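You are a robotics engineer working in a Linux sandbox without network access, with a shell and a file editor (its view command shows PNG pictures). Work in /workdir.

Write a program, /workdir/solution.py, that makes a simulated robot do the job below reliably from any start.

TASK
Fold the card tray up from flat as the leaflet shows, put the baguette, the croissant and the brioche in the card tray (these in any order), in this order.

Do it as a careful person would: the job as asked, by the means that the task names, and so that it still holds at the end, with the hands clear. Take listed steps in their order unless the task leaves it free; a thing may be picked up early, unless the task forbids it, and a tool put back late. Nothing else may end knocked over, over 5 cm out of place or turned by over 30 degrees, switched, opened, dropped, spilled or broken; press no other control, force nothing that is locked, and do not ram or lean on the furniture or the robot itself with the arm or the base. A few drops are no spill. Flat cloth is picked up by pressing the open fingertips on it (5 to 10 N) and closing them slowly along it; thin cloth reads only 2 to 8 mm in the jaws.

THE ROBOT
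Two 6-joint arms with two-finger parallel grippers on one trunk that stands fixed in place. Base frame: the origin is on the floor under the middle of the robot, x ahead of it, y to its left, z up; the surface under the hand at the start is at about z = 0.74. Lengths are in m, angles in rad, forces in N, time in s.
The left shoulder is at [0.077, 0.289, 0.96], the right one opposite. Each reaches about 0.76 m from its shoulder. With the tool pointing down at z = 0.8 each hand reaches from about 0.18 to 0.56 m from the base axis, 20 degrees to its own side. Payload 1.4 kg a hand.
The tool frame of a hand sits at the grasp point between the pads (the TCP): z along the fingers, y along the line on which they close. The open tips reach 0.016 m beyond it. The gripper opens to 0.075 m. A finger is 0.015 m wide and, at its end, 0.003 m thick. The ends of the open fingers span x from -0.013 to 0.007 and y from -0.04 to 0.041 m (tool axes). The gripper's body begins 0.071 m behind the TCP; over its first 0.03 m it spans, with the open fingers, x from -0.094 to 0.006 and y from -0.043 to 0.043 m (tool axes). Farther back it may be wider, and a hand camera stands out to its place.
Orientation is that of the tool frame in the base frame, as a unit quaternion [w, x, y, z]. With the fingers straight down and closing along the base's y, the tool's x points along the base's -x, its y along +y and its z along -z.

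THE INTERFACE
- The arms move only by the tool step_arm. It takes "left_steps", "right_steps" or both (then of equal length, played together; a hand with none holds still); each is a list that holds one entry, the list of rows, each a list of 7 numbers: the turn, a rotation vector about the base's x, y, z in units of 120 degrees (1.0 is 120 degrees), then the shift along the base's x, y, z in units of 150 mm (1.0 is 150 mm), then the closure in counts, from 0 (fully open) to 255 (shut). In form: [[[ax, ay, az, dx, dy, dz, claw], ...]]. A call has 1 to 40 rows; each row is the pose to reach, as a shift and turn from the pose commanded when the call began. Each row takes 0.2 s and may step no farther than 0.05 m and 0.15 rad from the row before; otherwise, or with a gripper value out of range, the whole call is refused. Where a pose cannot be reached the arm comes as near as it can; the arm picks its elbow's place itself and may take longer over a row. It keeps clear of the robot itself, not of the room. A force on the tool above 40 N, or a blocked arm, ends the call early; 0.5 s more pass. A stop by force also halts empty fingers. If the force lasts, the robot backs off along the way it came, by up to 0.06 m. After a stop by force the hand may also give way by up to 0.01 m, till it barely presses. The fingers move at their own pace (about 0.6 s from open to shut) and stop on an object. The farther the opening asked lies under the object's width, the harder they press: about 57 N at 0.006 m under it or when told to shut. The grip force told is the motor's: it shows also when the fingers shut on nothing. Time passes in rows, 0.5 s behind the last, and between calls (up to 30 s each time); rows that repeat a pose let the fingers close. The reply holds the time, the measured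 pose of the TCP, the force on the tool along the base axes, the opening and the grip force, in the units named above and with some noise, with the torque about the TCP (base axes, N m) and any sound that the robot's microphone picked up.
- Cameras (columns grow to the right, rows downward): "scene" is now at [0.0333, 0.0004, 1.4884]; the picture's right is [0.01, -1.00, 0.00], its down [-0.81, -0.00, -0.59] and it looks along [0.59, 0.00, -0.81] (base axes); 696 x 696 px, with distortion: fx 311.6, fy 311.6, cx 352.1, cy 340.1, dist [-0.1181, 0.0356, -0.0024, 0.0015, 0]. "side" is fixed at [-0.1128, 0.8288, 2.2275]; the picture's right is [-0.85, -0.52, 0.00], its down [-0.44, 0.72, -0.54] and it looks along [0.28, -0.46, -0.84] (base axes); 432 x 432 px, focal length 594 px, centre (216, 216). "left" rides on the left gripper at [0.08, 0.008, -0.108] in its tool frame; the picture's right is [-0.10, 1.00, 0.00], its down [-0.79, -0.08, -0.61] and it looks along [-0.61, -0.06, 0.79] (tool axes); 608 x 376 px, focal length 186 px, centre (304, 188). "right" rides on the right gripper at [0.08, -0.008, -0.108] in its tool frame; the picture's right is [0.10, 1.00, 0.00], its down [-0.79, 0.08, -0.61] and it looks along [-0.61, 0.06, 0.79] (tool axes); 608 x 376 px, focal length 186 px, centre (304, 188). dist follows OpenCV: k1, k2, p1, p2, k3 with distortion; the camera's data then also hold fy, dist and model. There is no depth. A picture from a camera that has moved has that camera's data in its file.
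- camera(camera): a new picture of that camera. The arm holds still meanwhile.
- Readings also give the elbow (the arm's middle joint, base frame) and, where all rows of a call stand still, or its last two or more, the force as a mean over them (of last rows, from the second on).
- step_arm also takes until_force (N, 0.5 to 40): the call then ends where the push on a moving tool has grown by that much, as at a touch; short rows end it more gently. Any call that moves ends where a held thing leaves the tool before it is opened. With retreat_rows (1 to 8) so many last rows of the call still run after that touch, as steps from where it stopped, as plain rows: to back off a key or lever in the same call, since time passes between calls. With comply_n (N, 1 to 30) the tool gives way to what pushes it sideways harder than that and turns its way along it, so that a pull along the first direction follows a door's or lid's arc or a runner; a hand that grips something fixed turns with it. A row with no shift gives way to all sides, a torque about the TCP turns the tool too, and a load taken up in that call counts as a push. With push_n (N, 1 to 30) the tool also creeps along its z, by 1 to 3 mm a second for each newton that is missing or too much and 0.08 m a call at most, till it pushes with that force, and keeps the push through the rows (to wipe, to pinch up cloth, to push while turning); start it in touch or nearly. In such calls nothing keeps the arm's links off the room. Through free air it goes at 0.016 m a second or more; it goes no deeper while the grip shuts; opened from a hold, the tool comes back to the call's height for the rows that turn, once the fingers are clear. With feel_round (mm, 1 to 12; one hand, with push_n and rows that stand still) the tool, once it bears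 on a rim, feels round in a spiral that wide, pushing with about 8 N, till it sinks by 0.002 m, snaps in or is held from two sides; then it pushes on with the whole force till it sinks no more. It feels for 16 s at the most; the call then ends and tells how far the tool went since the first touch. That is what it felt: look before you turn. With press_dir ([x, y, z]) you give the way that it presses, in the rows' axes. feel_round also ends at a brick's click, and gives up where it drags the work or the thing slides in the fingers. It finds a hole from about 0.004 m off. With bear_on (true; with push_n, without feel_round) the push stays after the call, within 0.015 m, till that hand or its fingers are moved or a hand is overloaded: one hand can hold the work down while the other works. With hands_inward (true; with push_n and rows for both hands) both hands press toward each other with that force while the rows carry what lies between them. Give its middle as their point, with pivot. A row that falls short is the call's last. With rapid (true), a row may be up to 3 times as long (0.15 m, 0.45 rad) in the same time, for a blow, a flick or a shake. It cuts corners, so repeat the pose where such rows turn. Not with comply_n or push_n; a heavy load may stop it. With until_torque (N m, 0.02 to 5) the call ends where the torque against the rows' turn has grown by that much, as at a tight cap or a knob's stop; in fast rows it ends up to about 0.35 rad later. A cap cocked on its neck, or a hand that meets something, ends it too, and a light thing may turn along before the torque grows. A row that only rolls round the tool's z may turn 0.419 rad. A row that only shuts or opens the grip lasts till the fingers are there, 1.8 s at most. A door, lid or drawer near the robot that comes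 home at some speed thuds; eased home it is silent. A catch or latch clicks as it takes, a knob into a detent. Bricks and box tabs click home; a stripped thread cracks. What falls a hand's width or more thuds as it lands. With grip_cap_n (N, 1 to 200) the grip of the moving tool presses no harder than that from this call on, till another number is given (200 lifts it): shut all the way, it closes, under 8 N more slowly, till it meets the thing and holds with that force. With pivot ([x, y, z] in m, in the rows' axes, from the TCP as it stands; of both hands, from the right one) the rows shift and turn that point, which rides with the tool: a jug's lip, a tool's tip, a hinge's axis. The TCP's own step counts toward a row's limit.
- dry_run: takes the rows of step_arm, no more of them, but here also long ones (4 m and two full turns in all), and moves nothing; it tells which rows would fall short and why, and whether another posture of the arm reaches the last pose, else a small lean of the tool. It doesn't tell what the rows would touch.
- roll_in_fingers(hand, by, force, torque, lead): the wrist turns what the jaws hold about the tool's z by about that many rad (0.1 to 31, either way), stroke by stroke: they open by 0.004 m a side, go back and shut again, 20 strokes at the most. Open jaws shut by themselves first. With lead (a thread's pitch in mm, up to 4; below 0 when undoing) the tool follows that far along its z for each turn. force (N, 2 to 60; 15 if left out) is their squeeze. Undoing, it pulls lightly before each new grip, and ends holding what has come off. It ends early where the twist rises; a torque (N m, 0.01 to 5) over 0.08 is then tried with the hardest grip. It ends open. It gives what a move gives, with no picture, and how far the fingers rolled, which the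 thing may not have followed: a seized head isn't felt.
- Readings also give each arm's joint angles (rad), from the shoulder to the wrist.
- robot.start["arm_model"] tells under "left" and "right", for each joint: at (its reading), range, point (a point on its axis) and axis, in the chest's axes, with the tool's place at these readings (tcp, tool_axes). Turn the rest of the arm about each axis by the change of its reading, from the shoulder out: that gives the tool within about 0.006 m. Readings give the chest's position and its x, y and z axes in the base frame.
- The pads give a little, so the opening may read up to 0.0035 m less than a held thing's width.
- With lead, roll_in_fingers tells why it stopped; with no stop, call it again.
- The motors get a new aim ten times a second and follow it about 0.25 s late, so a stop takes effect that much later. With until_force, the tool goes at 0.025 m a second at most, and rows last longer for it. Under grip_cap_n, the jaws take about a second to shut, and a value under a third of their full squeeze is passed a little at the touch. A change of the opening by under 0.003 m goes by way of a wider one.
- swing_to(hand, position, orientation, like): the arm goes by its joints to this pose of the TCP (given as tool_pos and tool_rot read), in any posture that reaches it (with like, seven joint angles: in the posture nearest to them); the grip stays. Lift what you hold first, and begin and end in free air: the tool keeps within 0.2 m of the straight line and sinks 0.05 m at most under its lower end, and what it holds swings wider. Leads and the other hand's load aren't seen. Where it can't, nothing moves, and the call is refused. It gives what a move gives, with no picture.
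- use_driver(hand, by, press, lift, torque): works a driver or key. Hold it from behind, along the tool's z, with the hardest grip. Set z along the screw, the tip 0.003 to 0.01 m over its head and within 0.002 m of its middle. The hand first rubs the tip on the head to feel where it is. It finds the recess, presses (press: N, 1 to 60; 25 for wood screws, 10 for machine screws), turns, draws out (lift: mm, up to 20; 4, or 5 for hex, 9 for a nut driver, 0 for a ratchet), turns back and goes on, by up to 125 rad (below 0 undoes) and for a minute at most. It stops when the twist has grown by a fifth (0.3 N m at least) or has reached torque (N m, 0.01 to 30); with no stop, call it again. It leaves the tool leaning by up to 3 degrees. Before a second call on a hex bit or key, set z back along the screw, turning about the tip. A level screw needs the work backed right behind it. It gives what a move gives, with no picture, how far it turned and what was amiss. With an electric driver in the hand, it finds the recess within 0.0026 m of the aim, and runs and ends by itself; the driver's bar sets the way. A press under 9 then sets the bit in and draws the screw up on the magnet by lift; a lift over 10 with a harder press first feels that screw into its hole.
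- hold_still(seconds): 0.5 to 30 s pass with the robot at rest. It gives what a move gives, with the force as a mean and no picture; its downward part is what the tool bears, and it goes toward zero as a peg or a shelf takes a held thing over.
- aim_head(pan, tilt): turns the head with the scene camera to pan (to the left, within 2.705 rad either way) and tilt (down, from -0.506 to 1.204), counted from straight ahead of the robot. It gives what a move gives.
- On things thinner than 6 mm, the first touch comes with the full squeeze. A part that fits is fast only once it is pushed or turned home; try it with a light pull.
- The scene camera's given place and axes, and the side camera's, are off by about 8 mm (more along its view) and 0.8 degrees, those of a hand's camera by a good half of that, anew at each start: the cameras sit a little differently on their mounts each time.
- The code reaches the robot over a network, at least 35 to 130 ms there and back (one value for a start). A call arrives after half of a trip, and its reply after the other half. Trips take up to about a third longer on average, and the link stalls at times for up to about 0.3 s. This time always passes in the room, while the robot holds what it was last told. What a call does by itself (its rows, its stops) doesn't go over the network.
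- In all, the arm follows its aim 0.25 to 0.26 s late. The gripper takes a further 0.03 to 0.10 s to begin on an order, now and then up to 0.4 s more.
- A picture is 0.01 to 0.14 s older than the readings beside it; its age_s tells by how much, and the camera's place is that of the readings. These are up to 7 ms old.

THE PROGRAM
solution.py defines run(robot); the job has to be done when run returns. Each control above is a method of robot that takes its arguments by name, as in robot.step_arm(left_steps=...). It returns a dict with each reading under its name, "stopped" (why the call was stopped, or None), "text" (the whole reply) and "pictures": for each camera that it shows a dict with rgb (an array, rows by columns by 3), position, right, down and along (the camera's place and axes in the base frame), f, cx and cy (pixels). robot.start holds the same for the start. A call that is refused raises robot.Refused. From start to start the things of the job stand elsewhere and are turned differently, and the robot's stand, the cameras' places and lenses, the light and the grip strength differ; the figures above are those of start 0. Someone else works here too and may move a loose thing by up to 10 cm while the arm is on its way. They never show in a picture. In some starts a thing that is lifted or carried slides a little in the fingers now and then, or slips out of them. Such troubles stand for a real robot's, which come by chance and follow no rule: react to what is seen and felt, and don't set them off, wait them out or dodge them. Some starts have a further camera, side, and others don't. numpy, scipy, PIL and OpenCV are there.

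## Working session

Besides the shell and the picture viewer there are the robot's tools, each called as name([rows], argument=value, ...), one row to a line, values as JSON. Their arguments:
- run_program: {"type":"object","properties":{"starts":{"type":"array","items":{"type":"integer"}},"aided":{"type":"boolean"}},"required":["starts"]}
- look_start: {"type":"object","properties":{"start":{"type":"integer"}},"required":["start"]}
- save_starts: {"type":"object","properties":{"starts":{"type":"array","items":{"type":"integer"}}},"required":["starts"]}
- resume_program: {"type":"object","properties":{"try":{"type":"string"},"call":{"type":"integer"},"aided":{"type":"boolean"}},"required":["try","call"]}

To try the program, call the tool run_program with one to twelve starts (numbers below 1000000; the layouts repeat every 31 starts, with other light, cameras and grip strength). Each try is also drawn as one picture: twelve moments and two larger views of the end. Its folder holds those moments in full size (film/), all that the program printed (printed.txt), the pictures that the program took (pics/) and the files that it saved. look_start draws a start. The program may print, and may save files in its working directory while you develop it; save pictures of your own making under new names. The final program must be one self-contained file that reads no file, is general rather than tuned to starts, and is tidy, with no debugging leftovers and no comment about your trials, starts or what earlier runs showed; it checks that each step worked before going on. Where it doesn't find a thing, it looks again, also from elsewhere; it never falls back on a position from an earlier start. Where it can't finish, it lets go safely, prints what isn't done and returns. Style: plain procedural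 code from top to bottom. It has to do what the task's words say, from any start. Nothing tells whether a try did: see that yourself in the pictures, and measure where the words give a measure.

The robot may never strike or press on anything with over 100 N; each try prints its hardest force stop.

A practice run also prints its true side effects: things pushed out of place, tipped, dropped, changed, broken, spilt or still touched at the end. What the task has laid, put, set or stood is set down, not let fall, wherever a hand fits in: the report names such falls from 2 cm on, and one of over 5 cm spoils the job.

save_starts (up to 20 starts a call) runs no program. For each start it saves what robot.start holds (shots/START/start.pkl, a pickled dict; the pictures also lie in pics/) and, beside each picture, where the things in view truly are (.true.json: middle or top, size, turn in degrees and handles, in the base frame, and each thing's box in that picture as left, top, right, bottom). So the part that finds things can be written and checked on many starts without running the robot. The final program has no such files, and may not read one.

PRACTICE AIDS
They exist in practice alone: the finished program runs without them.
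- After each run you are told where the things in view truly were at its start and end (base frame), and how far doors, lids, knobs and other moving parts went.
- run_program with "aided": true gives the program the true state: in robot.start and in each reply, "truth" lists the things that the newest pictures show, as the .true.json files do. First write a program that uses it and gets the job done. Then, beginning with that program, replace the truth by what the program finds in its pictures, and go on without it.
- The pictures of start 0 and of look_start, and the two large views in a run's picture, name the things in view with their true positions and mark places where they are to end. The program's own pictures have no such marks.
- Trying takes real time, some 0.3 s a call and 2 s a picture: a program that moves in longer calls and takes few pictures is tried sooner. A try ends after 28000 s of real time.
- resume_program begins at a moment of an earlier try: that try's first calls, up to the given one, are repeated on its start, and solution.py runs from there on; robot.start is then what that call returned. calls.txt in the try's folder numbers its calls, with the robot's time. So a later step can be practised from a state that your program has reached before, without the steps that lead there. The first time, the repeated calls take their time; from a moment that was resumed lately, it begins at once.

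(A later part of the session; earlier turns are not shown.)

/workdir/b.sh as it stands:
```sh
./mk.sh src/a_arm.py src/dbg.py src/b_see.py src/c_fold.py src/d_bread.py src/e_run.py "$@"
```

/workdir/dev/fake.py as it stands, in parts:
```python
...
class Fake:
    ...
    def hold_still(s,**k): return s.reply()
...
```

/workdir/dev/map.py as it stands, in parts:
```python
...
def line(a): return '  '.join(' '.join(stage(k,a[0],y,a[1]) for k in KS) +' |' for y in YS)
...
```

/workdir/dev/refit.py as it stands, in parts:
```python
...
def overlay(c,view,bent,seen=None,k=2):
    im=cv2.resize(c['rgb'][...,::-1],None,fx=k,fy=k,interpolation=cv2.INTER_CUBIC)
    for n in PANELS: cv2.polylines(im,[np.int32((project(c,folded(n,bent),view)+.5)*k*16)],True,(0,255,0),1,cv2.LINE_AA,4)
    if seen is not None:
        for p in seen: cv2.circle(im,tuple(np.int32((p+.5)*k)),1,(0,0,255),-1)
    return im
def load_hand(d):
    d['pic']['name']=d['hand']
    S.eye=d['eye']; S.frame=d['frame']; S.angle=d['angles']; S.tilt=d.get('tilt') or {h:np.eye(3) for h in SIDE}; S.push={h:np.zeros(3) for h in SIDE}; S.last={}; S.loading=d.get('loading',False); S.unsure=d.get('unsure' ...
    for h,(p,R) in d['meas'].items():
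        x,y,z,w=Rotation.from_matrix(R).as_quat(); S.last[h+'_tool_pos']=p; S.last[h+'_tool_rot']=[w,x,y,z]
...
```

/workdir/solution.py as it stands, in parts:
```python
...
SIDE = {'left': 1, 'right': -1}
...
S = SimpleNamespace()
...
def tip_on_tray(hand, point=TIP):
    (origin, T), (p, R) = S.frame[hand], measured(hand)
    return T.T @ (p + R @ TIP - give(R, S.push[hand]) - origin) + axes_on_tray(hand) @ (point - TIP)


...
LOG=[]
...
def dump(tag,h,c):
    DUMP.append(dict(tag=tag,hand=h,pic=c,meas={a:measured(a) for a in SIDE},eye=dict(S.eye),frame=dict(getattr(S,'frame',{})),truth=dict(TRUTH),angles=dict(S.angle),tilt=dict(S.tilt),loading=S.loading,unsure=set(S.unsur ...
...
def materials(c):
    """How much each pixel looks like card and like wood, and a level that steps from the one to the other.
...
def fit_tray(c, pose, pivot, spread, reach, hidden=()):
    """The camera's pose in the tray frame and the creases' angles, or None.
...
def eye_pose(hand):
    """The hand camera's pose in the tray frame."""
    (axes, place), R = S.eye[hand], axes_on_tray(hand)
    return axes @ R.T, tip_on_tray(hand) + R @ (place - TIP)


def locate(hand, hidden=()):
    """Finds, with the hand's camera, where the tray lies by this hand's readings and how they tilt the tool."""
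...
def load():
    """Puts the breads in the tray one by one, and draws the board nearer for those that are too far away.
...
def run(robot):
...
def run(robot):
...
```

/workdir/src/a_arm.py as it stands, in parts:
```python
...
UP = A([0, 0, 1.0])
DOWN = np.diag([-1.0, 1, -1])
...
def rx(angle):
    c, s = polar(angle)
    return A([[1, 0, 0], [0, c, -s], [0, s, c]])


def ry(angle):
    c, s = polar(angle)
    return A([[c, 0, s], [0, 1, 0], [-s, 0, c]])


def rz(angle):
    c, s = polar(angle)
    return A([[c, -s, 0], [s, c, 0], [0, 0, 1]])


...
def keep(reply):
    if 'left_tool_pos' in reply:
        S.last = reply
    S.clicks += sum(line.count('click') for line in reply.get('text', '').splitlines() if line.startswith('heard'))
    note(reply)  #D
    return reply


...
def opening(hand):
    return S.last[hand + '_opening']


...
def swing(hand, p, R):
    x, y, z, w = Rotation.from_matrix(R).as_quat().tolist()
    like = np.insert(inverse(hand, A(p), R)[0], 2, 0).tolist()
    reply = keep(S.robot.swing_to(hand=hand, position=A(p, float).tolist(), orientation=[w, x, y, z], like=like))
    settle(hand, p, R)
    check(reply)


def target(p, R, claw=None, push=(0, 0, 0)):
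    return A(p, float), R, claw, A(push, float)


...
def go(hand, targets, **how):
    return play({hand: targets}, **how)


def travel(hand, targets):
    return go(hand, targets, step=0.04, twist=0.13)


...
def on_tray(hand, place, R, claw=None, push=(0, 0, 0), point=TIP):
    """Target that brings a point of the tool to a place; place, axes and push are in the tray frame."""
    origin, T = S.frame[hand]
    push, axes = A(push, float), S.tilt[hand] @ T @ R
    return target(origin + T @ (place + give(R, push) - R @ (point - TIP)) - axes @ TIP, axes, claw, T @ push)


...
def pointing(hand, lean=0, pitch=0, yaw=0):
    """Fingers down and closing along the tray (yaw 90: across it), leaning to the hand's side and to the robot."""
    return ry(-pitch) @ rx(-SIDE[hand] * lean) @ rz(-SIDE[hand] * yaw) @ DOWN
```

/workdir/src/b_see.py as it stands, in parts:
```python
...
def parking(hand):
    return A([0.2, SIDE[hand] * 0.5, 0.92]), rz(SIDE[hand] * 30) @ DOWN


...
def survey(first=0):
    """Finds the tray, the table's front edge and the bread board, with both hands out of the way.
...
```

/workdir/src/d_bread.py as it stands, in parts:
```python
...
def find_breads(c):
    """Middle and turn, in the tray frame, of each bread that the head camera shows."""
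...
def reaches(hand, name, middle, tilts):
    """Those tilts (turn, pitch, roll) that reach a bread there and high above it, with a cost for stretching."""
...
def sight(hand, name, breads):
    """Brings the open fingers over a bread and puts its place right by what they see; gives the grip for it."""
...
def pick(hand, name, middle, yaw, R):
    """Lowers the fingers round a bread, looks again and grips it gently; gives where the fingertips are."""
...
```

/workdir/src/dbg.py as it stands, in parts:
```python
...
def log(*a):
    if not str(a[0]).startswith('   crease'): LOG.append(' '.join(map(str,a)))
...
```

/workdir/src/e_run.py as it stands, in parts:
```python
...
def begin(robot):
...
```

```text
truly, parts that move: card tray right front ear turns from 90 (shut) to 0 (open) degrees: 0 at the start, 0 to 0 on the way, 0 at the end; card tray right outer wall turns from 90 (shut) to 0 (open) degrees: 0 at the start, 0 to 0 on the way, 0 at the end; card tray right wall top turns from 90 (shut) to 0 (open) degrees: 0 at the start, 0 to 0 on the way, 0 at the end; card tray right inner wall turns from 90 (shut) to 0 (open) degrees: 0 at the start, 0 to 0 on the way, 0 at the end; card tray front wall turns from 90 (shut) to 0 (open) degrees: 0 at the start, 0 to 0 on the way, 0 at the end; card tray right back ear turns from 90 (shut) to 0 (open) degrees: 0 at the start, 0 to 0 on the way, 0 at the end; card tray back wall turns from 90 (shut) to 0 (open) degrees: 0 at the start, 0 to 0 on the way, 0 at the end; card tray left front ear turns from 90 (shut) to 0 (open) degrees: 0 at the start, 0 to 0 on the way, 0 at the end
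METHOD 1 /workdir/runs/094_start13
  trouble the croissant is out of reach
Backing off at 15 s: the croissant is out of reach
  trouble the croissant is out of reach
Backing off at 17 s: the croissant is out of reach
Traceback (most recent call last):
  File "solution.py", line 1873, in run
    raise SystemError('grip test only')
SystemError: grip test only

start 30: the program crashed; ended at 93 s after 93 calls; force stops 0; side effects: croissant broken; picture: runs/094_start30/film.png
truly, at the start (base frame, m): card tray middle [0.422, 0.143, 0.741], turned -63.0 degrees; baguette middle [0.515, -0.226, 0.77], turned -134.0 degrees; card tray inside top [0.425, 0.145, 0.742], turned -63.0 degrees; croissant middle [0.394, -0.352, 0.771], turned -134.0 degrees; brioche middle [0.434, -0.267, 0.78], turned -134.0 degrees; card tray front wall middle [0.323, 0.093, 0.741], turned to 0.0 degrees (shut 90.0, open 0.0); card tray right front ear middle [0.392, -0.038, 0.741], turned to 0.0 degrees (shut 90.0, open 0.0); card tray left front ear middle [0.257, 0.225, 0.741], turned to -0.0 degrees (shut 90.0, open 0.0); card tray right outer wall middle [0.482, 0.025, 0.741], turned to 0.0 degrees (shut 90.0, open 0.0); card tray right wall top middle [0.494, 0.003, 0.741], turned to 0.0 degrees (shut 90.0, open 0.0); card tray left outer wall middle [0.361, 0.262, 0.741], turned to 0.0 degrees (shut 90.0, open 0.0); card tray right inner wall middle [0.504, -0.018, 0.741], turned to 0.0 degrees (shut 90.0, open 0.0); card tray left wall top middle [0.35, 0.283, 0.741], turned to 0.0 degrees (shut 90.0, open 0.0); card tray left inner wall middle [0.339, 0.305, 0.741], turned to 0.0 degrees (shut 90.0, open 0.0); card tray back wall middle [0.52, 0.194,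 0.741], turned to 0.0 degrees (shut 90.0, open 0.0); card tray right back ear middle [0.586, 0.061, 0.741], turned to 0.0 degrees (shut 90.0, open 0.0)
truly, at the end (base frame, m): card tray middle [0.422, 0.143, 0.741], turned -63.0 degrees; baguette middle [0.516, -0.226, 0.77], turned -134.0 degrees; card tray inside top [0.425, 0.145, 0.742], turned -63.0 degrees; croissant middle [0.381, -0.332, 0.771], turned -140.0 degrees; brioche middle [0.434, -0.267, 0.78], turned -134.0 degrees; wooden bread board middle [0.455, -0.289, 0.746], turned -134.0 degrees; card tray left inner wall middle [0.339, 0.305, 0.741], turned to 0.0 degrees (shut 90.0, open 0.0); card tray left wall top middle [0.35, 0.283, 0.741], turned to 0.0 degrees (shut 90.0, open 0.0); card tray right front ear middle [0.392, -0.038, 0.741], turned to 0.0 degrees (shut 90.0, open 0.0); card tray left front ear middle [0.257, 0.225, 0.741], turned to -0.0 degrees (shut 90.0, open 0.0); card tray left outer wall middle [0.361, 0.262, 0.741], turned to 0.0 degrees (shut 90.0, open 0.0); card tray left back ear middle [0.451, 0.325, 0.741], turned to 0.0 degrees (shut 90.0, open 0.0); card tray right inner wall middle [0.504, -0.018, 0.741], turned to 0.0 degrees (shut 90.0, open 0.0); card tray right wall top middle [0.494, 0.003, 0.741], turned to 0.0 degrees (shut 90.0, open 0.0); card tray right outer wall middle [0.482, 0.025, 0.741], turned to 0.0 degrees (shut 90.0, open 0.0); card tray front wall middle [0.323, 0.093, 0.741], turned to 0.0 degrees (shut 90.0, open 0.0)
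truly, parts that move: card tray front wall turns from 90 (shut) to 0 (open) degrees: 0 at the start, 0 to 0 on the way, 0 at the end; card tray right front ear turns from 90 (shut) to 0 (open) degrees: 0 at the start, 0 to 0 on the way, 0 at the end; card tray left front ear turns from 90 (shut) to 0 (open) degrees: -0 at the start, -0 to -0 on the way, -0 at the end; card tray right outer wall turns from 90 (shut) to 0 (open) degrees: 0 at the start, 0 to 0 on the way, 0 at the end; card tray right wall top turns from 90 (shut) to 0 (open) degrees: 0 at the start, 0 to 0 on the way, 0 at the end; card tray left outer wall turns from 90 (shut) to 0 (open) degrees: 0 at the start, 0 to 0 on the way, 0 at the end; card tray right inner wall turns from 90 (shut) to 0 (open) degrees: 0 at the start, 0 to 0 on the way, 0 at the end; card tray left wall top turns from 90 (shut) to 0 (open) degrees: 0 at the start, 0 to 0 on the way, 0 at the end
METHOD 0 /workdir/runs/094_start30
   pos 52.0 t 26.4 open 51.9 force 0.0 
   pos 42.5 t 28.3 open 42.5 force 2.2 stopped in row 2 (right hand): the held thing
    hold t 29.4 open 42.5 force 2.7 
    hold t 30.4 open 42.5 force 2.6 
   pos 39.0 t 31.7 open 39.4 force 0.4 stopped in row 2 (right hand): the held thing
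    hold t 32.7 open 39.4 force 1.0 
    hold t 33.8 open 39.4 force 1.0 
  lifted open 39.4 force 0.1
   pos 52.0 t 67.0 open 51.9 force 0.2 
   pos 42.5 t 68.4 open 46.0 force 0.1 stopped in row 2 (right hand): the held thing
    hold t 69.4 open 45.6 force 0.0 
    hold t 70.5 open 42.5 force 0.6 
   pos 39.0 t 72.0 open 42.1 force 0.1 stopped in row 2 (right hand): the held thing
    hold t 73.0 open 52.6 force 0.0 
    hold t 74.1 open 38.2 force 2.8 
  lifted open 39.0 force 2.1
Traceback (most recent call last):
  File "solution.py", line 1873, in run
    raise SystemError('grip test only')
SystemError: grip test only
```

```bash
cd /workdir; python3 - <<'EOF'
import glob,re
for f in sorted(glob.glob('runs/0[89]*_start*/log.txt')):
    if f.startswith('runs/093') or f.startswith('runs/094'): continue
    t=open(f).read()
    for blk in t.split('BREAD ')[1:]:
        if blk.startswith('croissant'):
            g=re.findall(r'gripped \[[^\]]*\] ([\d.]+) ([\d.-]+)',blk)
            tc=re.findall(r'touch \[[^\]]*\] \[[^\]]*\] ([\d.]+)',blk)
            if g: print(f[5:-8],blk[10:15],g,tc[1:], 'TROUBLE' if 'TROUBLE' in blk else '')
EOF
```

```text
086_start1 right [('0.0451', '2.5'), ('0.0451', '3.2')] ['0.0451'] 
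086_start16 right [('0.0414', '5.1'), ('0.0414', '5.0')] ['0.0414'] 
086_start19 right [('0.0435', '2.6'), ('0.0437', '3.0')] ['0.0419'] 
086_start22 right [('0.0414', '5.1'), ('0.0414', '4.8')] ['0.0417'] 
086_start23 left
 [('0.0419', '4.8'), ('0.0419', '5.1')] ['0.0419'] 
086_start24 right [('0.0391', '3.1'), ('0.0393', '4.0')] ['0.0391'] 
086_start24 left
 [('0.0449', '2.7'), ('0.0449', '2.6')] ['0.0449'] 
086_start28 right [('0.0428', '14.1'), ('0.0391', '4.4'), ('0.0398', '6.1')] ['0.0401'] 
086_start29 right [('0.0444', '2.7'), ('0.0444', '2.6')] ['0.0409'] 
086_start4 right [('0.0438', '3.5'), ('0.0438', '3.3')] ['0.0438'] 
086_start7 right [('0.0408', '7.1'), ('0.0405', '6.0')] ['0.0405'] 
086_start8 right [('0.0405', '10.8'), ('0.0378', '4.0'), ('0.0378', '4.0')] ['0.0379'] 
091_start12 right [('0.0448', '2.7'), ('0.0448', '2.7')] ['0.0354'] 
091_start17 right [('0.0446', '2.2'), ('0.0446', '2.5')] ['0.0446'] 
091_start18 right [('0.0439', '3.2'), ('0.0439', '3.6')] ['0.0441'] 
091_start18 left
 [('0.044', '3.1'), ('0.044', '3.0')] ['0.0441'] 
091_start21 right [('0.0418', '4.7')] ['0.0418'] 
091_start23 left
 [('0.044', '3.0'), ('0.044', '3.3')] ['0.044'] 
091_start27 left
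 [('0.0439', '3.8'), ('0.0439', '3.6')] ['0.0433'] 
091_start5 right [('0.0161', '0.2'), ('0.0', '23.9'), ('0.0', '24.4')] ['0.0'] TROUBLE
091_start5 right [('0.0421', '0.6'), ('0.0394', '6.1'), ('0.0394', '5.8')] ['0.0394', '0.0747', '0.0749', '0.0747', '0.0749', '0.0747', '0.0747'] TROUBLE
091_start6 right [('0.0451', '3.2'), ('0.0451', '3.6')] ['0.0451'] 
092_start14 right [('0.0431', '17.8'), ('0.0374', '14.7'), ('0.0363', '6.3'), ('0.0365', '7.2')] ['0.0365'] 
092_start15 right [('0.0425', '10.5'), ('0.0381', '10.9'), ('0.0366', '7.0'), ('0.0366', '7.5')] ['0.0369'] 
092_start3 right [('0.0423', '3.6'), ('0.0423', '3.8')] ['0.0423'] 
092_start9 right [('0.0416', '11.5'), ('0.0395', '6.8'), ('0.0395', '6.6')] ['0.0395'] 
```

```bash
cd /workdir; cat dev/hand.py; ls runs/093_start45 runs/093_start45/pics | head -40; sed -n '/^def white_of/,/^def fit_tray/p' src/b_see.py
```

```text
import sys,pickle,glob,json,copy,re; sys.path.insert(0,'/workdir/dev')
from refit import *
import solution
def one(run,show=None):
    D=[d for d in pickle.load(open(run+'/dump.pkl','rb')) if d['tag']=='locate']; off={h:[] for h in SIDE}; out=[]; ims=[]
    for i,d in enumerate(D):
        if not d['loading'] and i<len(D)-1 and (i<3 or not any(x['loading'] for x in D[i:i+9])): continue
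        load_hand(d); h=d['hand']; c=d['pic']; t=d['truth']['card tray']; S.frame=dict(S.frame); S.white={'left':0,'right':0}; S.tilt=dict(S.tilt); S.height={h:0 for h in SIDE}
        held=[]; names=[]
        if d['loading']:
            names=[n for n in BREADS if d['truth'][n]['centre'][2]>0.81]
            o=np.median(off[h],0); T=rz((t['yaw']+180)%180-90); S.tray=A(t['centre'])+[0.003,0.003,0],T; S.frame[h]=S.tray[0]+o*[0,0,1],T
            held=[tip_on_tray(h)+0.012*UP+1.3*loaf(n,90) for n in names]
            for n in BREADS:
                m=to_tray(A(d['truth'][n]['centre'])); y=d['truth'][n]['yaw']+90-yaw_of(T)
                if n not in names and (abs(m[:2])<0.1).all(): held.append(m+1.15*loaf(n,y))
        else: S.tray=A(t['centre']),S.frame[h][1]
        solution.picture=lambda h:c; solution.dump=lambda *a:0; LOG.clear()
        try: locate(h,held); e=S.frame[h][0]-t['centre']
        except Trouble: e=None
        if not d['loading']:
            if e is not None: off[h].append(e)
        else:
            out.append('%s%s %s n=%s'%(h[0],'*'*len(names),None if e is None else ((e-o)*1000).round().astype(int).tolist(),LOG[0].split()[1]))
            ims.append(overlay(c,*S.dbg[0],S.dbg[1],k=1))
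    pickle.dump(ims,open('/tmp/ims_%s.pkl'%run.split('start')[1],'wb'))
    return out
if __name__=='__main__':
  for k in sys.argv[1:]: print(k,' | '.join(one('/workdir/runs/'+(k if '_' in k else '085_start'+k))).replace(', ',','))
runs/093_start45:
calls.txt
dump.pkl
film
film.png
log.txt
pics
printed.txt
solution.py

runs/093_start45/pics:
000_left.json
000_left.png
000_right.json
000_right.png
000_scene.json
000_scene.png
000_side.json
000_side.png
003_scene.json
003_scene.png
009_left.json
009_left.png
012_left.json
012_left.png
015_left.json
015_left.png
019_scene.json
019_scene.png
027_right.json
027_right.png
030_right.json
030_right.png
033_right.json
033_right.png
037_left.json
037_left.png
059_scene.json
059_scene.png
065_right.json
def white_of(c, mask):
    """The colour of the card in this picture. The pale cuts in a loaf are left out."""
    inside = c['rgb'][mask > 0].astype(np.float32)
    if len(inside) < 200:
        raise Trouble('the tray is not in view')
    if S.loading and c['name'] == 'scene':
        inside = inside[warmth(inside) < np.percentile(warmth(inside), 25) + 0.1]
    return np.median(inside[inside[:, 2] >= np.percentile(inside[:, 2], 70)], 0)


def warmth(tint):
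    return (tint[..., 0] - tint[..., 2]) / (tint[..., 0] + tint[..., 2] + 0.05)


def materials(c):
    """How much each pixel looks like card and like wood, and a level that steps from the one to the other.

    The finished tray is dim and takes on some of the bread's colour, so there only the hue tells.
    """
    tint = c['rgb'] / c['white']
    hue = warmth(tint)
    if S.loading:
        wood = np.clip((hue - 0.15) / 0.07, 0, 1)
        return 1 - wood, wood * (hue < 0.36), -2 * np.clip(hue, 0.1, 0.26)
    wood = np.clip((hue - 0.07) / 0.08, 0, 1)
    return (1 - wood) * np.clip((tint[..., 2] - 0.3) / 0.15, 0, 1), wood, tint[..., 2] - 0.45 * tint[..., 0]


def crust(rgb, white):
    """How much each pixel looks like bread, which is redder than the wood."""
    redness = np.log((rgb[..., 0] / white[0] + 0.04) / (rgb[..., 2] / white[2] + 0.04))
    return np.float32(np.clip((redness - np.median(redness[redness > 0.25]) - 0.1) / 0.15, 0, 1))


def slide(c, pose, angles, evidence, reach):
    """The camera's pose, turned so that the tray's silhouette covers the most card and the least wood.

    With the finished tray only the rim counts, and small turns are preferred: the floor has the same hue as the card.
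    """
    mask, evidence = (cv2.resize(image, None, fx=0.5, fy=0.5, interpolation=cv2.INTER_AREA)
                      for image in (silhouette(c, pose, angles, border=reach), evidence))
    if S.loading:
        mask -= cv2.blur(mask, (13, 13))
    score = cv2.matchTemplate(mask, evidence, cv2.TM_CCORR)
    if S.loading:
        score *= 1 - 0.25 * np.sum((2 * np.indices(score.shape) / reach - 1) ** 2, 0)
    shift = 2 * A(cv2.minMaxLoc(score)[3]) - reach
    return turn_of(A([shift[1], -shift[0], 0]) / c['f'] * 0.8) @ pose[0], pose[1]


def edges(c, pose, angles, wood, level, reach):
    """For the outline points on the silhouette: which they are, where the edge is seen, and its normal."""
    mask = silhouette(c, pose, angles)
    shape = [folded(name, angles) for name in known()]
    points, ahead = np.vstack(shape), np.vstack([np.roll(part, -1, 0) for part in shape])
    at, way = project(c, points, pose), project(c, ahead, pose) - project(c, points, pose)
    way /= np.linalg.norm(way, axis=1, keepdims=True) + 1e-9
    normal = way[:, ::-1] * [1, -1]
    side = np.round(sample(mask, at - 2 * normal, np.nan) - sample(mask, at + 2 * normal, np.nan))
    index = np.nonzero((abs(side) == 1) & ((points - pose[1]) @ pose[0][2] > 0.03))[0]
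    at, way, normal = at[index], way[index], normal[index] * side[index, None]
    steps = np.arange(-reach - 1.5, reach + 1.6, 0.5)
    line = at[:, None] + steps[:, None] * normal[:, None]
    profile = sum(sample(level, line + k * way[:, None], np.nan) for k in (-1, 0, 1)) / 3
    parts = sample(wood, line + normal[:, None])[:, 4:] > 0.4
    parts &= sample(wood, line - 1.5 * normal[:, None])[:, :-4] < 0.9
    drop = np.nan_to_num(profile[:, :-4] - profile[:, 4:]) * parts
    rows, best = np.arange(len(index)), np.clip(drop.argmax(1), 1, drop.shape[1] - 2)
    a, b, d = (drop[rows, best + k] for k in (-1, 0, 1))
    offset = steps[best + 2] + 0.25 * np.clip((a - d) / np.minimum(a - 2 * b + d, -1e-6), -2, 2)
    good = b > 0.08
    return index[good], (at + offset[:, None] * normal)[good], normal[good]


def fit_tray(c, pose, pivot, spread, reach, hidden=()):
```

```bash
cd /workdir; for r in 086_start8 091_start12 092_start14; do echo == $r; grep -n "SQUEEZE" runs/$r/solution.py; grep -B3 -A9 "grip_cap_n=SQUEEZE" runs/$r/solution.py; done; grep -n "grip_cap_n" src/*.py; for r in 092_start14 092_start15 092_start9 092_start3 086_start28 086_start8 091_start12 091_start17 091_start6; do echo == $r; grep "^BREAD\|gripped" runs/$r/log.txt | awk '{ if ($1=="BREAD") printf "\n%s %s: ", $2,$3; else printf "%s/%s ", $(NF-1), $NF }'; echo; done; grep -n "grip_cap_n\|hold_still" runs/092_start14/calls.txt | cut -c1-160 | tail -20
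```

```text
== 086_start8
1334:SQUEEZE = {'baguette': 6, 'croissant': 4, 'brioche': 4}
1510:    go(hand, [on_tray(hand, place, R, 255)], least=8, grip_cap_n=SQUEEZE[name])
    middle = see_bread(hand, picture(hand), middle, loaf(name, yaw), 0.02, 0 if name == 'brioche' else 9)[0]
    place = tips_round(name, middle, R, BREADS[name][1])
    go(hand, [on_tray(hand, tip_on_tray(hand) + 0.002 * UP, R), on_tray(hand, place, R)], least=2)
    go(hand, [on_tray(hand, place, R, 255)], least=8, grip_cap_n=SQUEEZE[name])
    for _ in range(8):
        width = opening(hand)
        reply = keep(S.robot.hold_still(seconds=0.6))
        log('  gripped', where(hand), opening(hand), S.last[hand + '_gripper_force'])  #D
        if width - opening(hand) < 0.001:
            break
    still_held(hand, name, reply)
    axes = axes_on_tray(hand)
    S.held = axes.T @ (middle - tip_on_tray(hand)) * [1, 0, 1], loaf(name, yaw) @ axes
== 091_start12
1395:SQUEEZE = {'baguette': 6, 'croissant': 4, 'brioche': 4}
1570:    go(hand, [on_tray(hand, place, R, 255)], least=8, grip_cap_n=SQUEEZE[name])
    middle = see_bread(hand, picture(hand), middle, loaf(name, yaw), 0.02, 0 if name == 'brioche' else 9)[0]
    place = tips_round(name, middle, R, BREADS[name][1])
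    go(hand, [on_tray(hand, tip_on_tray(hand) + 0.002 * UP, R), on_tray(hand, place, R)], least=2)
    go(hand, [on_tray(hand, place, R, 255)], least=8, grip_cap_n=SQUEEZE[name])
    for _ in range(8):
        width = opening(hand)
        reply = keep(S.robot.hold_still(seconds=0.6))
        log('  gripped', where(hand), opening(hand), S.last[hand + '_gripper_force'])  #D
        if width - opening(hand) < 0.001:
            break
    still_held(hand, name, reply)
    axes = axes_on_tray(hand)
    S.held = axes.T @ (middle - tip_on_tray(hand)) * [1, 0, 1], loaf(name, yaw) @ axes
== 092_start14
1427:SQUEEZE = {'baguette': 6, 'croissant': 4, 'brioche': 4}
1602:    go(hand, [on_tray(hand, place, R, 255)], least=8, grip_cap_n=SQUEEZE[name])
    middle = see_bread(hand, picture(hand), middle, loaf(name, yaw), 0.02, 0 if name == 'brioche' else 9)[0]
    place = tips_round(name, middle, R, BREADS[name][1])
    go(hand, [on_tray(hand, tip_on_tray(hand) + 0.002 * UP, R), on_tray(hand, place, R)], least=2)
    go(hand, [on_tray(hand, place, R, 255)], least=8, grip_cap_n=SQUEEZE[name])
    for _ in range(8):
        width = opening(hand)
        reply = keep(S.robot.hold_still(seconds=0.6))
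        log('  gripped', where(hand), opening(hand), S.last[hand + '_gripper_force'])  #D
        if width - opening(hand) < 0.001:
            break
    still_held(hand, name, reply)
    axes = axes_on_tray(hand)
    S.held = axes.T @ (middle - tip_on_tray(hand)) * [1, 0, 1], loaf(name, yaw) @ axes
src/c_fold.py:346:        go('left', [pose(0, 0.003, 0.003, 0.028, claw_for(0.022))], least=7, grip_cap_n=50)
src/c_fold.py:373:    go('left', [pose(0, *BY_FACES, 255)], least=7, grip_cap_n=50)
src/c_fold.py:504:    go(hand, [arc(4)], least=6, grip_cap_n=50)
src/c_fold.py:548:        go(hand, [target(p, R, 255, -down * UP)], least=6, grip_cap_n=force)
src/c_fold.py:560:        go(hand, [target(*S.goal[hand], 255)], least=5, grip_cap_n=8)
src/c_fold.py:566:    go(hand, [target(p, R, claw_for(opening(hand) + 0.02))], least=3, grip_cap_n=50)
src/d_bread.py:178:        go(hand, [target(*S.goal[hand], claw_for(width))], least=8, grip_cap_n=SQUEEZE[name])
== 092_start14

baguette right: 0.0436/10.1 0.0436/9.9 
croissant right: 0.0431/17.8 0.0374/14.7 0.0363/6.3 0.0365/7.2 
brioche right: 0.0535/4.9 
== 092_start15

croissant right: 0.0425/10.5 0.0381/10.9 0.0366/7.0 0.0366/7.5 
brioche right: 0.0533/3.0 
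baguette right: 0.0422/4.0 0.0422/3.8 
== 092_start9

baguette right: 0.0434/7.6 
croissant right: 0.0416/11.5 0.0395/6.8 0.0395/6.6 
brioche right: 0.0539/7.4 
== 092_start3

baguette right: 0.0435/6.9 
brioche right: 0.0531/6.8 
croissant right: 0.0423/3.6 0.0423/3.8 
== 086_start28

baguette right: 0.0432/5.1 0.0432/5.6 
brioche right: 0.053/5.7 
baguette right: 0.0428/6.1 0.0428/5.6 
croissant right: 0.0428/14.1 0.0391/4.4 0.0398/6.1 
== 086_start8

baguette right: 0.0581/3.6 
brioche right: 0.0538/3.8 
baguette right: 0.0475/4.5 0.0475/3.9 
croissant right: 0.0405/10.8 0.0378/4.0 0.0378/4.0 
== 091_start12

baguette right: 0.0432/6.6 
croissant right: 0.0448/2.7 0.0448/2.7 
brioche right: 0.0545/3.4 
== 091_start17

croissant right: 0.0446/2.2 0.0446/2.5 
baguette right: 0.0409/7.2 0.0409/7.3 
brioche right: 0.0538/7.2 
== 091_start6

baguette right: 0.0429/7.4 0.0429/6.5 
brioche right: 0.054/7.7 
croissant right: 0.0451/3.2 0.0451/3.6 
126:126 124.3 s hold_still
215:215 224.9 s hold_still
395:395 418.6 s hold_still
486:486 509.4 s hold_still
567:567 590.3 s hold_still
568:568 591.5 s hold_still
605:605 630.0 s hold_still
606:606 631.1 s hold_still
607:607 632.2 s hold_still
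608:608 633.4 s hold_still
645:645 672.3 s hold_still
```

```bash
cd /workdir; ./b.sh; cat > dev/w45.py <<'EOF'
import sys,pickle; sys.path.insert(0,'/workdir/dev')
from refit import *
import solution
D=[d for d in pickle.load(open('/workdir/runs/093_start45/dump.pkl','rb')) if d['tag']=='locate' and d['hand']=='left']
ims=[]
for d in D[:3:2]:
    load_hand(d); h=d['hand']; c=d['pic']; S.frame=dict(S.frame); S.white={'left':0,'right':0}; S.tilt=dict(S.tilt); S.height={h:0 for h in SIDE}; S.tray=S.frame[h]
    solution.picture=lambda h:c; solution.dump=lambda *a:0; LOG.clear()
    try: locate(h)
    except Trouble as e: print(e)
    print(LOG, c['white'])
    card,wood,level=materials(c)
    ims.append(np.hstack([overlay(c,*S.dbg[0],S.dbg[1],k=1),np.uint8(np.dstack([wood,card,card])*255)]))
from PIL import Image
Image.fromarray(np.vstack(ims)).save('dev/w45.png')
EOF
python3 dev/w45.py
```

```text
['   fit 64 89 0.026 [ 0.1  1.2 -0.8] [ 9.6 10.7 10.9] []', '  locate left [0.3747 0.1516 0.7301] [-0.4 -1.1  0.8]'] [171. 164. 155.]
the tray is not where it was
['   fit 79 118 0.079 [ 0.1  0.  -0.5] [-0.9 -1.   1.6] []'] [197. 189. 178.]
```

View /workdir/dev/w45.png

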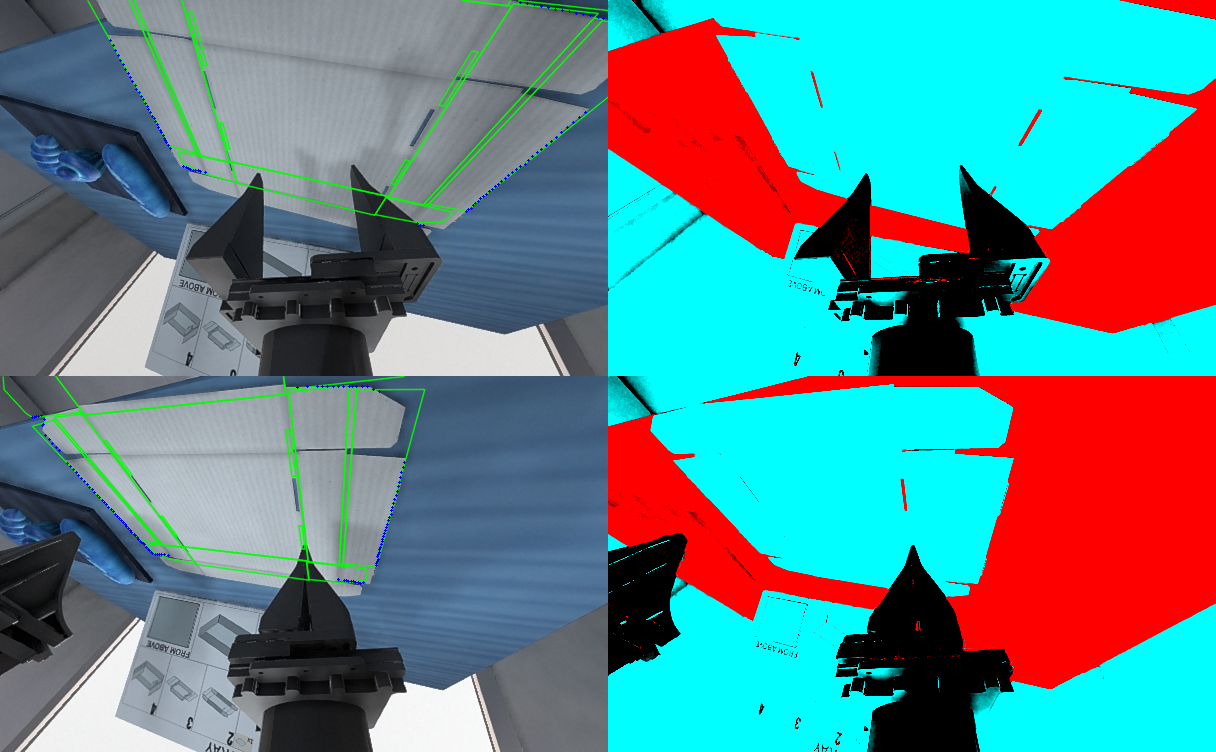

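```bash
cd /workdir; grep -h "^calib" runs/09[1-4]*/log.txt | python3 -c "
import sys,re,numpy as np
v=np.array([[float(x) for x in re.findall(r'-?[\d.]+(?:e-?\d+)?',l.split('[')[1])] for l in sys.stdin])*1000
print(len(v),v.mean(0),v.std(0),np.sort(np.linalg.norm(v,axis=1))[-8:])"
python3 - <<'EOF'
import glob,re
for f in sorted(glob.glob('runs/0[89]*_start*/log.txt')):
    if f.startswith('runs/093'): continue
    t=open(f).read()
    for blk in t.split('BREAD ')[1:]:
        if blk.startswith('croissant'):
            g=re.findall(r'gripped \[([^\]]*)\] ([\d.]+) ([\d.-]+)',blk)
            tc=re.findall(r'touch \[([^\]]*)\] \[([^\]]*)\] ([\d.]+)',blk)
            op=re.findall(r'option croissant \w+ [\d.]+ \[([^\]]*)\]',blk.split('touch')[0])
            if g and tc: 
                a=[float(x) for x in tc[0][0].split()]; b=[float(x) for x in g[0][0].split()]; e=[float(x) for x in g[-1][0].split()]
                print(f[5:-8],'dz %.1f'%(b[2]-a[2]),'move',[round(y-x,1) for x,y in zip(b,e)],op[-1].split()[2:],g[0][1:],g[-1][1:])
EOF
cat > dev/w46.py <<'EOF'
import sys,pickle,glob; sys.path.insert(0,'/workdir/dev')
from refit import *
import solution
from multiprocessing import Pool
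def one(run):
    out=[]
    D=[d for d in pickle.load(open(run+'/dump.pkl','rb')) if d['tag']=='locate']
    for d in [next(d for d in D if d['hand']==h) for h in ('left','right') if any(d['hand']==h for d in D)]:
        load_hand(d); h=d['hand']; c=d['pic']; line=[]
        axes,place=eye_pose(h); tip=tip_on_tray(h)
        for off in ((0,0,0),(0.02,0,0),(-0.02,0,0),(0,0.02,0),(0,-0.02,0)):
            LOG.clear()
            try: fit=fit_tray(c,(axes,place+off),tip+off,[0.04]*3+[0.01]*3,40)
            except Exception as e: line.append('err'); continue
            w=LOG[0].split()
            line.append('%s/%s %s'%(w[1],w[3],((S.dbg[0][0][1]-place)*1000).round().astype(int).tolist()))
        out.append(run[-10:]+' '+h[0]+' '+' | '.join(line).replace(', ',','))
    return '\n'.join(out)
with Pool(6) as p: print('\n'.join(p.map(one,sorted(glob.glob('/workdir/runs/093_start*')))))
EOF
time python3 dev/w46.py
```

```text
65 [-0.08        0.97076923 -0.10153846] [4.26928926 2.52798023 4.88692108] [10.23767552 10.28299567 10.93663568 11.65632875 11.82708755 12.06192356
 15.52063143 18.79388198]
086_start1 dz 2.6 move [0.1, -0.1, 0.0] ['-24.', '-6.'] ('0.0451', '2.5') ('0.0451', '3.2')
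086_start16 dz 4.7 move [0.0, 0.0, 0.0] ['-24.', '0.'] ('0.0414', '5.1') ('0.0414', '5.0')
086_start19 dz 0.9 move [0.1, 0.0, 0.0] ['-16.', '0.'] ('0.0435', '2.6') ('0.0437', '3.0')
086_start22 dz 1.5 move [-0.1, 0.0, 0.0] ['-8.', '0.'] ('0.0414', '5.1') ('0.0414', '4.8')
086_start23 dz 0.1 move [0.0, -0.1, -0.1] ['-8.', '-6.'] ('0.0419', '4.8') ('0.0419', '5.1')
086_start24 dz -1.1 move [0.1, 0.0, 0.0] ['-16.', '-18.'] ('0.0391', '3.1') ('0.0393', '4.0')
086_start24 dz 1.6 move [0.0, 0.0, 0.0] ['0.', '0.'] ('0.0449', '2.7') ('0.0449', '2.6')
086_start28 dz 1.4 move [0.6, 0.1, 0.4] ['-8.', '-18.'] ('0.0428', '14.1') ('0.0398', '6.1')
086_start29 dz 0.1 move [-0.1, 0.0, 0.1] ['-24.', '-6.'] ('0.0444', '2.7') ('0.0444', '2.6')
086_start4 dz 1.8 move [0.0, 0.1, 0.0] ['-24.', '0.'] ('0.0438', '3.5') ('0.0438', '3.3')
086_start7 dz 0.7 move [0.0, 0.0, 0.0] ['-16.', '0.'] ('0.0408', '7.1') ('0.0405', '6.0')
086_start8 dz 1.8 move [-0.1, 0.5, -0.1] ['-32.', '-18.'] ('0.0405', '10.8') ('0.0378', '4.0')
091_start12 dz 3.1 move [0.0, -0.1, 0.0] ['-16.', '6.'] ('0.0448', '2.7') ('0.0448', '2.7')
091_start17 dz 3.1 move [0.0, 0.0, 0.0] ['-8.', '0.'] ('0.0446', '2.2') ('0.0446', '2.5')
091_start18 dz 2.3 move [0.0, 0.0, 0.0] ['-8.', '0.'] ('0.0439', '3.2') ('0.0439', '3.6')
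091_start18 dz 3.0 move [0.1, -0.1, 0.1] ['0.', '0.'] ('0.044', '3.1') ('0.044', '3.0')
091_start21 dz -1.3 move [0.0, 0.0, 0.0] ['-8.', '-12.'] ('0.0418', '4.7') ('0.0418', '4.7')
091_start23 dz 3.7 move [0.1, -0.1, 0.0] ['-8.', '-6.'] ('0.044', '3.0') ('0.044', '3.3')
091_start27 dz 1.2 move [0.0, 0.1, 0.0] ['-40.', '-12.'] ('0.0439', '3.8') ('0.0439', '3.6')
091_start5 dz 10.5 move [-1.5, 0.0, 0.1] ['-8.', '-24.'] ('0.0161', '0.2') ('0.0', '24.4')
091_start5 dz -0.7 move [0.0, 0.0, 0.1] ['-16.', '-12.'] ('0.0421', '0.6') ('0.0394', '5.8')
091_start6 dz 3.8 move [0.1, 0.0, 0.0] ['-24.', '-12.'] ('0.0451', '3.2') ('0.0451', '3.6')
092_start14 dz 3.2 move [0.4, -0.1, 0.3] ['-16.', '0.'] ('0.0431', '17.8') ('0.0365', '7.2')
092_start15 dz 0.2 move [-0.5, 0.0, 0.1] ['-8.', '0.'] ('0.0425', '10.5') ('0.0366', '7.5')
092_start3 dz 0.1 move [0.0, 0.0, 0.0] ['-16.', '18.'] ('0.0423', '3.6') ('0.0423', '3.8')
092_start9 dz 2.5 move [0.1, 0.0, 0.1] ['-16.', '0.'] ('0.0416', '11.5') ('0.0395', '6.6')
93_start31 l 234/0.0 [1,-4,3] | 234/0.0 [1,-4,3] | 234/0.0 [1,-4,3] | 234/0.0 [1,-4,3] | 234/0.0 [1,-4,3]
93_start31 r 274/0.0 [3,-3,-1] | 275/0.0 [3,-3,-1] | 274/0.0 [3,-3,-1] | 275/0.0 [3,-3,-1] | 274/0.0 [3,-3,-1]
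93_start33 l 267/0.0 [3,-2,0] | 267/0.0 [3,-2,0] | 267/0.0 [3,-2,0] | 265/0.0 [3,-2,0] | 265/0.0 [3,-2,0]
93_start33 r 289/0.0 [-4,0,-4] | 287/0.0 [-4,0,-4] | 289/0.0 [-4,0,-4] | 287/0.0 [-4,0,-4] | 288/0.0 [-4,0,-4]
93_start36 l 284/0.0 [-10,-1,-4] | 284/0.0 [-10,-1,-4] | 283/0.0 [-10,-1,-4] | 283/0.0 [-10,-1,-4] | 283/0.0 [-10,-1,-4]
93_start36 r 275/0.0 [2,-1,-1] | 277/0.0 [2,-1,-1] | 275/0.0 [1,-1,-1] | 276/0.0 [2,-1,-1] | 276/0.0 [2,-1,-1]
93_start41 l 247/0.0 [-6,10,1] | 58/0.009 [28,9,2] | 245/0.0 [-6,10,1] | 245/0.0 [-6,10,1] | 248/0.0 [-6,10,1]
93_start41 r 291/0.0 [-4,-5,-4] | 288/0.0 [-4,-5,-4] | 290/0.0 [-4,-5,-4] | 290/0.0 [-4,-5,-4] | 290/0.0 [-4,-5,-4]
93_start42 l 264/0.0 [2,7,3] | 264/0.0 [2,7,3] | 263/0.0 [2,7,3] | 263/0.0 [2,7,3] | 264/0.0 [2,7,3]
93_start42 r 304/0.003 [8,-2,-7] | 304/0.003 [8,-2,-6] | 304/0.003 [8,-2,-7] | 303/0.003 [8,-2,-6] | 304/0.003 [8,-2,-6]
93_start43 l 273/0.0 [0,-7,-3] | 273/0.0 [0,-7,-3] | 273/0.0 [0,-7,-3] | 273/0.0 [0,-7,-3] | 273/0.0 [0,-7,-3]
93_start43 r 347/0.0 [2,-1,-1] | 346/0.0 [1,-1,-1] | 345/0.0 [1,-1,-1] | 345/0.0 [1,-1,-1] | 347/0.0 [2,-1,-1]
93_start44 l 258/0.0 [18,-3,-1] | 258/0.0 [18,-3,-1] | 257/0.0 [18,-3,-1] | 259/0.0 [18,-3,-1] | 258/0.0 [18,-3,-1]
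93_start44 r 319/0.001 [-5,0,-2] | 318/0.001 [-5,0,-2] | 320/0.001 [-5,0,-2] | 317/0.001 [-5,0,-2] | 319/0.001 [-5,0,-2]
93_start45 l 74/0.024 [13,26,12] | 74/0.024 [13,28,11] | 321/0.0 [-28,21,13] | 75/0.024 [13,29,11] | 75/0.025 [13,26,12]
93_start45 r 312/0.003 [-28,-10,-4] | 140/0.048 [-9,-14,-10] | 310/0.003 [-28,-10,-4] | 103/0.109 [17,-20,-30] | 310/0.003 [-28,-10,-4]
93_start51 l 302/0.0 [-2,6,-3] | 303/0.0 [-2,6,-3] | 300/0.0 [-2,6,-3] | 303/0.0 [-2,6,-3] | 303/0.0 [-2,6,-3]
93_start51 r 240/0.0 [-1,5,1] | 242/0.0 [-1,5,1] | 240/0.0 [-1,5,1] | 239/0.0 [-1,5,1] | 241/0.0 [-1,5,0]
93_start56 l 287/0.0 [-5,16,-1] | 287/0.0 [-5,16,-1] | 288/0.0 [-5,16,-1] | 286/0.0 [-5,16,-1] | 286/0.0 [-5,16,-1]
93_start56 r 300/0.0 [2,-5,-3] | 297/0.0 [2,-5,-3] | 300/0.0 [2,-5,-3] | 298/0.0 [2,-5,-3] | 298/0.0 [2,-5,-3]
93_start57 l 278/0.0 [15,3,0] | 277/0.0 [15,3,0] | 97/0.008 [-25,-17,-5] | 277/0.0 [15,3,0] | 278/0.0 [15,3,0]
93_start57 r 303/0.0 [4,-6,0] | 303/0.0 [4,-6,0] | 302/0.0 [4,-6,0] | 302/0.0 [4,-6,0] | 305/0.0 [4,-6,0]
93_start61 l 278/0.0 [-1,-10,2] | 279/0.0 [-1,-10,2] | 279/0.0 [-1,-10,2] | 278/0.0 [-1,-10,2] | 279/0.0 [-1,-10,2]
93_start61 r 293/0.0 [-3,-9,1] | 293/0.0 [-3,-9,1] | 294/0.0 [-3,-9,1] | 291/0.0 [-3,-9,1] | 294/0.0 [-3,-9,1]
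real	0m15.002s
user	0m26.624s
sys	0m0.793s
```

```bash
cd /workdir; grep -n "fit_tray\|fit\[" src/*.py; cat > dev/x_grip.py <<'EOF'


def berth_for(name, breads):
    return breads[name][0] * 1.0


def rd(hand):
    return '%.1f/%.1f%s' % (opening(hand) * 1000, S.last[hand + '_gripper_force'], '!' if S.last.get('stopped') else '')


def close_on(hand, name):
    t = S.last['t']
    reply = go(hand, [target(*S.goal[hand], 255)], least=2, grip_cap_n=S.cap); out = ['%.1fs' % (S.last['t'] - t), rd(hand)]
    for _ in range(8):
        before = opening(hand)
        reply = keep(S.robot.hold_still(seconds=0.5)); out.append(rd(hand))
        if before - opening(hand) < 0.0005 and opening(hand) < 0.052:
            break
    S.out = out
    return reply


def still_held(*a):
    pass


def best_grip(breads, name, hand):
    middle, yaw = breads[name]
    take = reaches(hand, name, middle, product((yaw, yaw + 180), range(-48, 49, 8), range(-24, 25, 6)))
    cost = take[0] + (take[2] / 30) ** 2 + (take[3] / 15) ** 2
    _, turn, pitch, roll = take[:, cost.argmin()]
    R = rz(turn) @ ry(pitch) @ rx(roll) @ DOWN
    return 0, R, R, middle


def run(robot):
    import os
    begin(robot)
    k = int(os.path.basename(os.getcwd()).split('start')[-1])
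    S.cap = (2, 3)[k % 2]
    print('CAP', S.cap)
    for hand in SIDE:
        swing(hand, *parking(hand))
    c = survey()
    breads = find_breads(c)
    hand, name = 'right', 'croissant'
    travel(hand, [on_tray(hand, z * UP, S.tray[1].T @ pointing(hand, 15, 10), 0) for z in (0.13, 0.08)])
    locate(hand)
    R = sight(hand, name, breads)[0]
    place = pick(hand, name, *breads[name], R)
    for again in range(4):
        if again:
            go(hand, [on_tray(hand, place, R, 0)], least=3)
            close_on(hand, name)
        go(hand, [on_tray(hand, place + 0.05 * UP, R), on_tray(hand, place + 0.05 * UP - [0.06, 0, 0], R)], step=0.025)
        S.out.append('up ' + rd(hand))
        go(hand, [on_tray(hand, place + 0.05 * UP, R), on_tray(hand, place, R)], step=0.02)
        print(' '.join(S.out), rd(hand))
    go(hand, [on_tray(hand, place, R, 0)], least=3)
    raise SystemError('grip test only')
EOF
./b.sh dev/x_grip.py
```

```text
src/b_see.py:166:def fit_tray(c, pose, pivot, spread, reach, hidden=()):
src/b_see.py:247:    fit = fit_tray(c, eye_pose(hand), tip_on_tray(hand), spread, 40, hidden)
src/b_see.py:250:    view, S.white[hand] = fit[0], c['white']
src/b_see.py:344:        fit = fit_tray(c, (axes @ T, T.T @ (place - origin)), np.zeros(3), spread, 16)
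src/b_see.py:349:    view = fit[0]
src/dbg.py:47:        c=picture('left'); view=fit_tray(c, eye_pose('left'), tip_on_tray('left'), [0.04] * 3 + [0.01] * 3, 40)[0]
```

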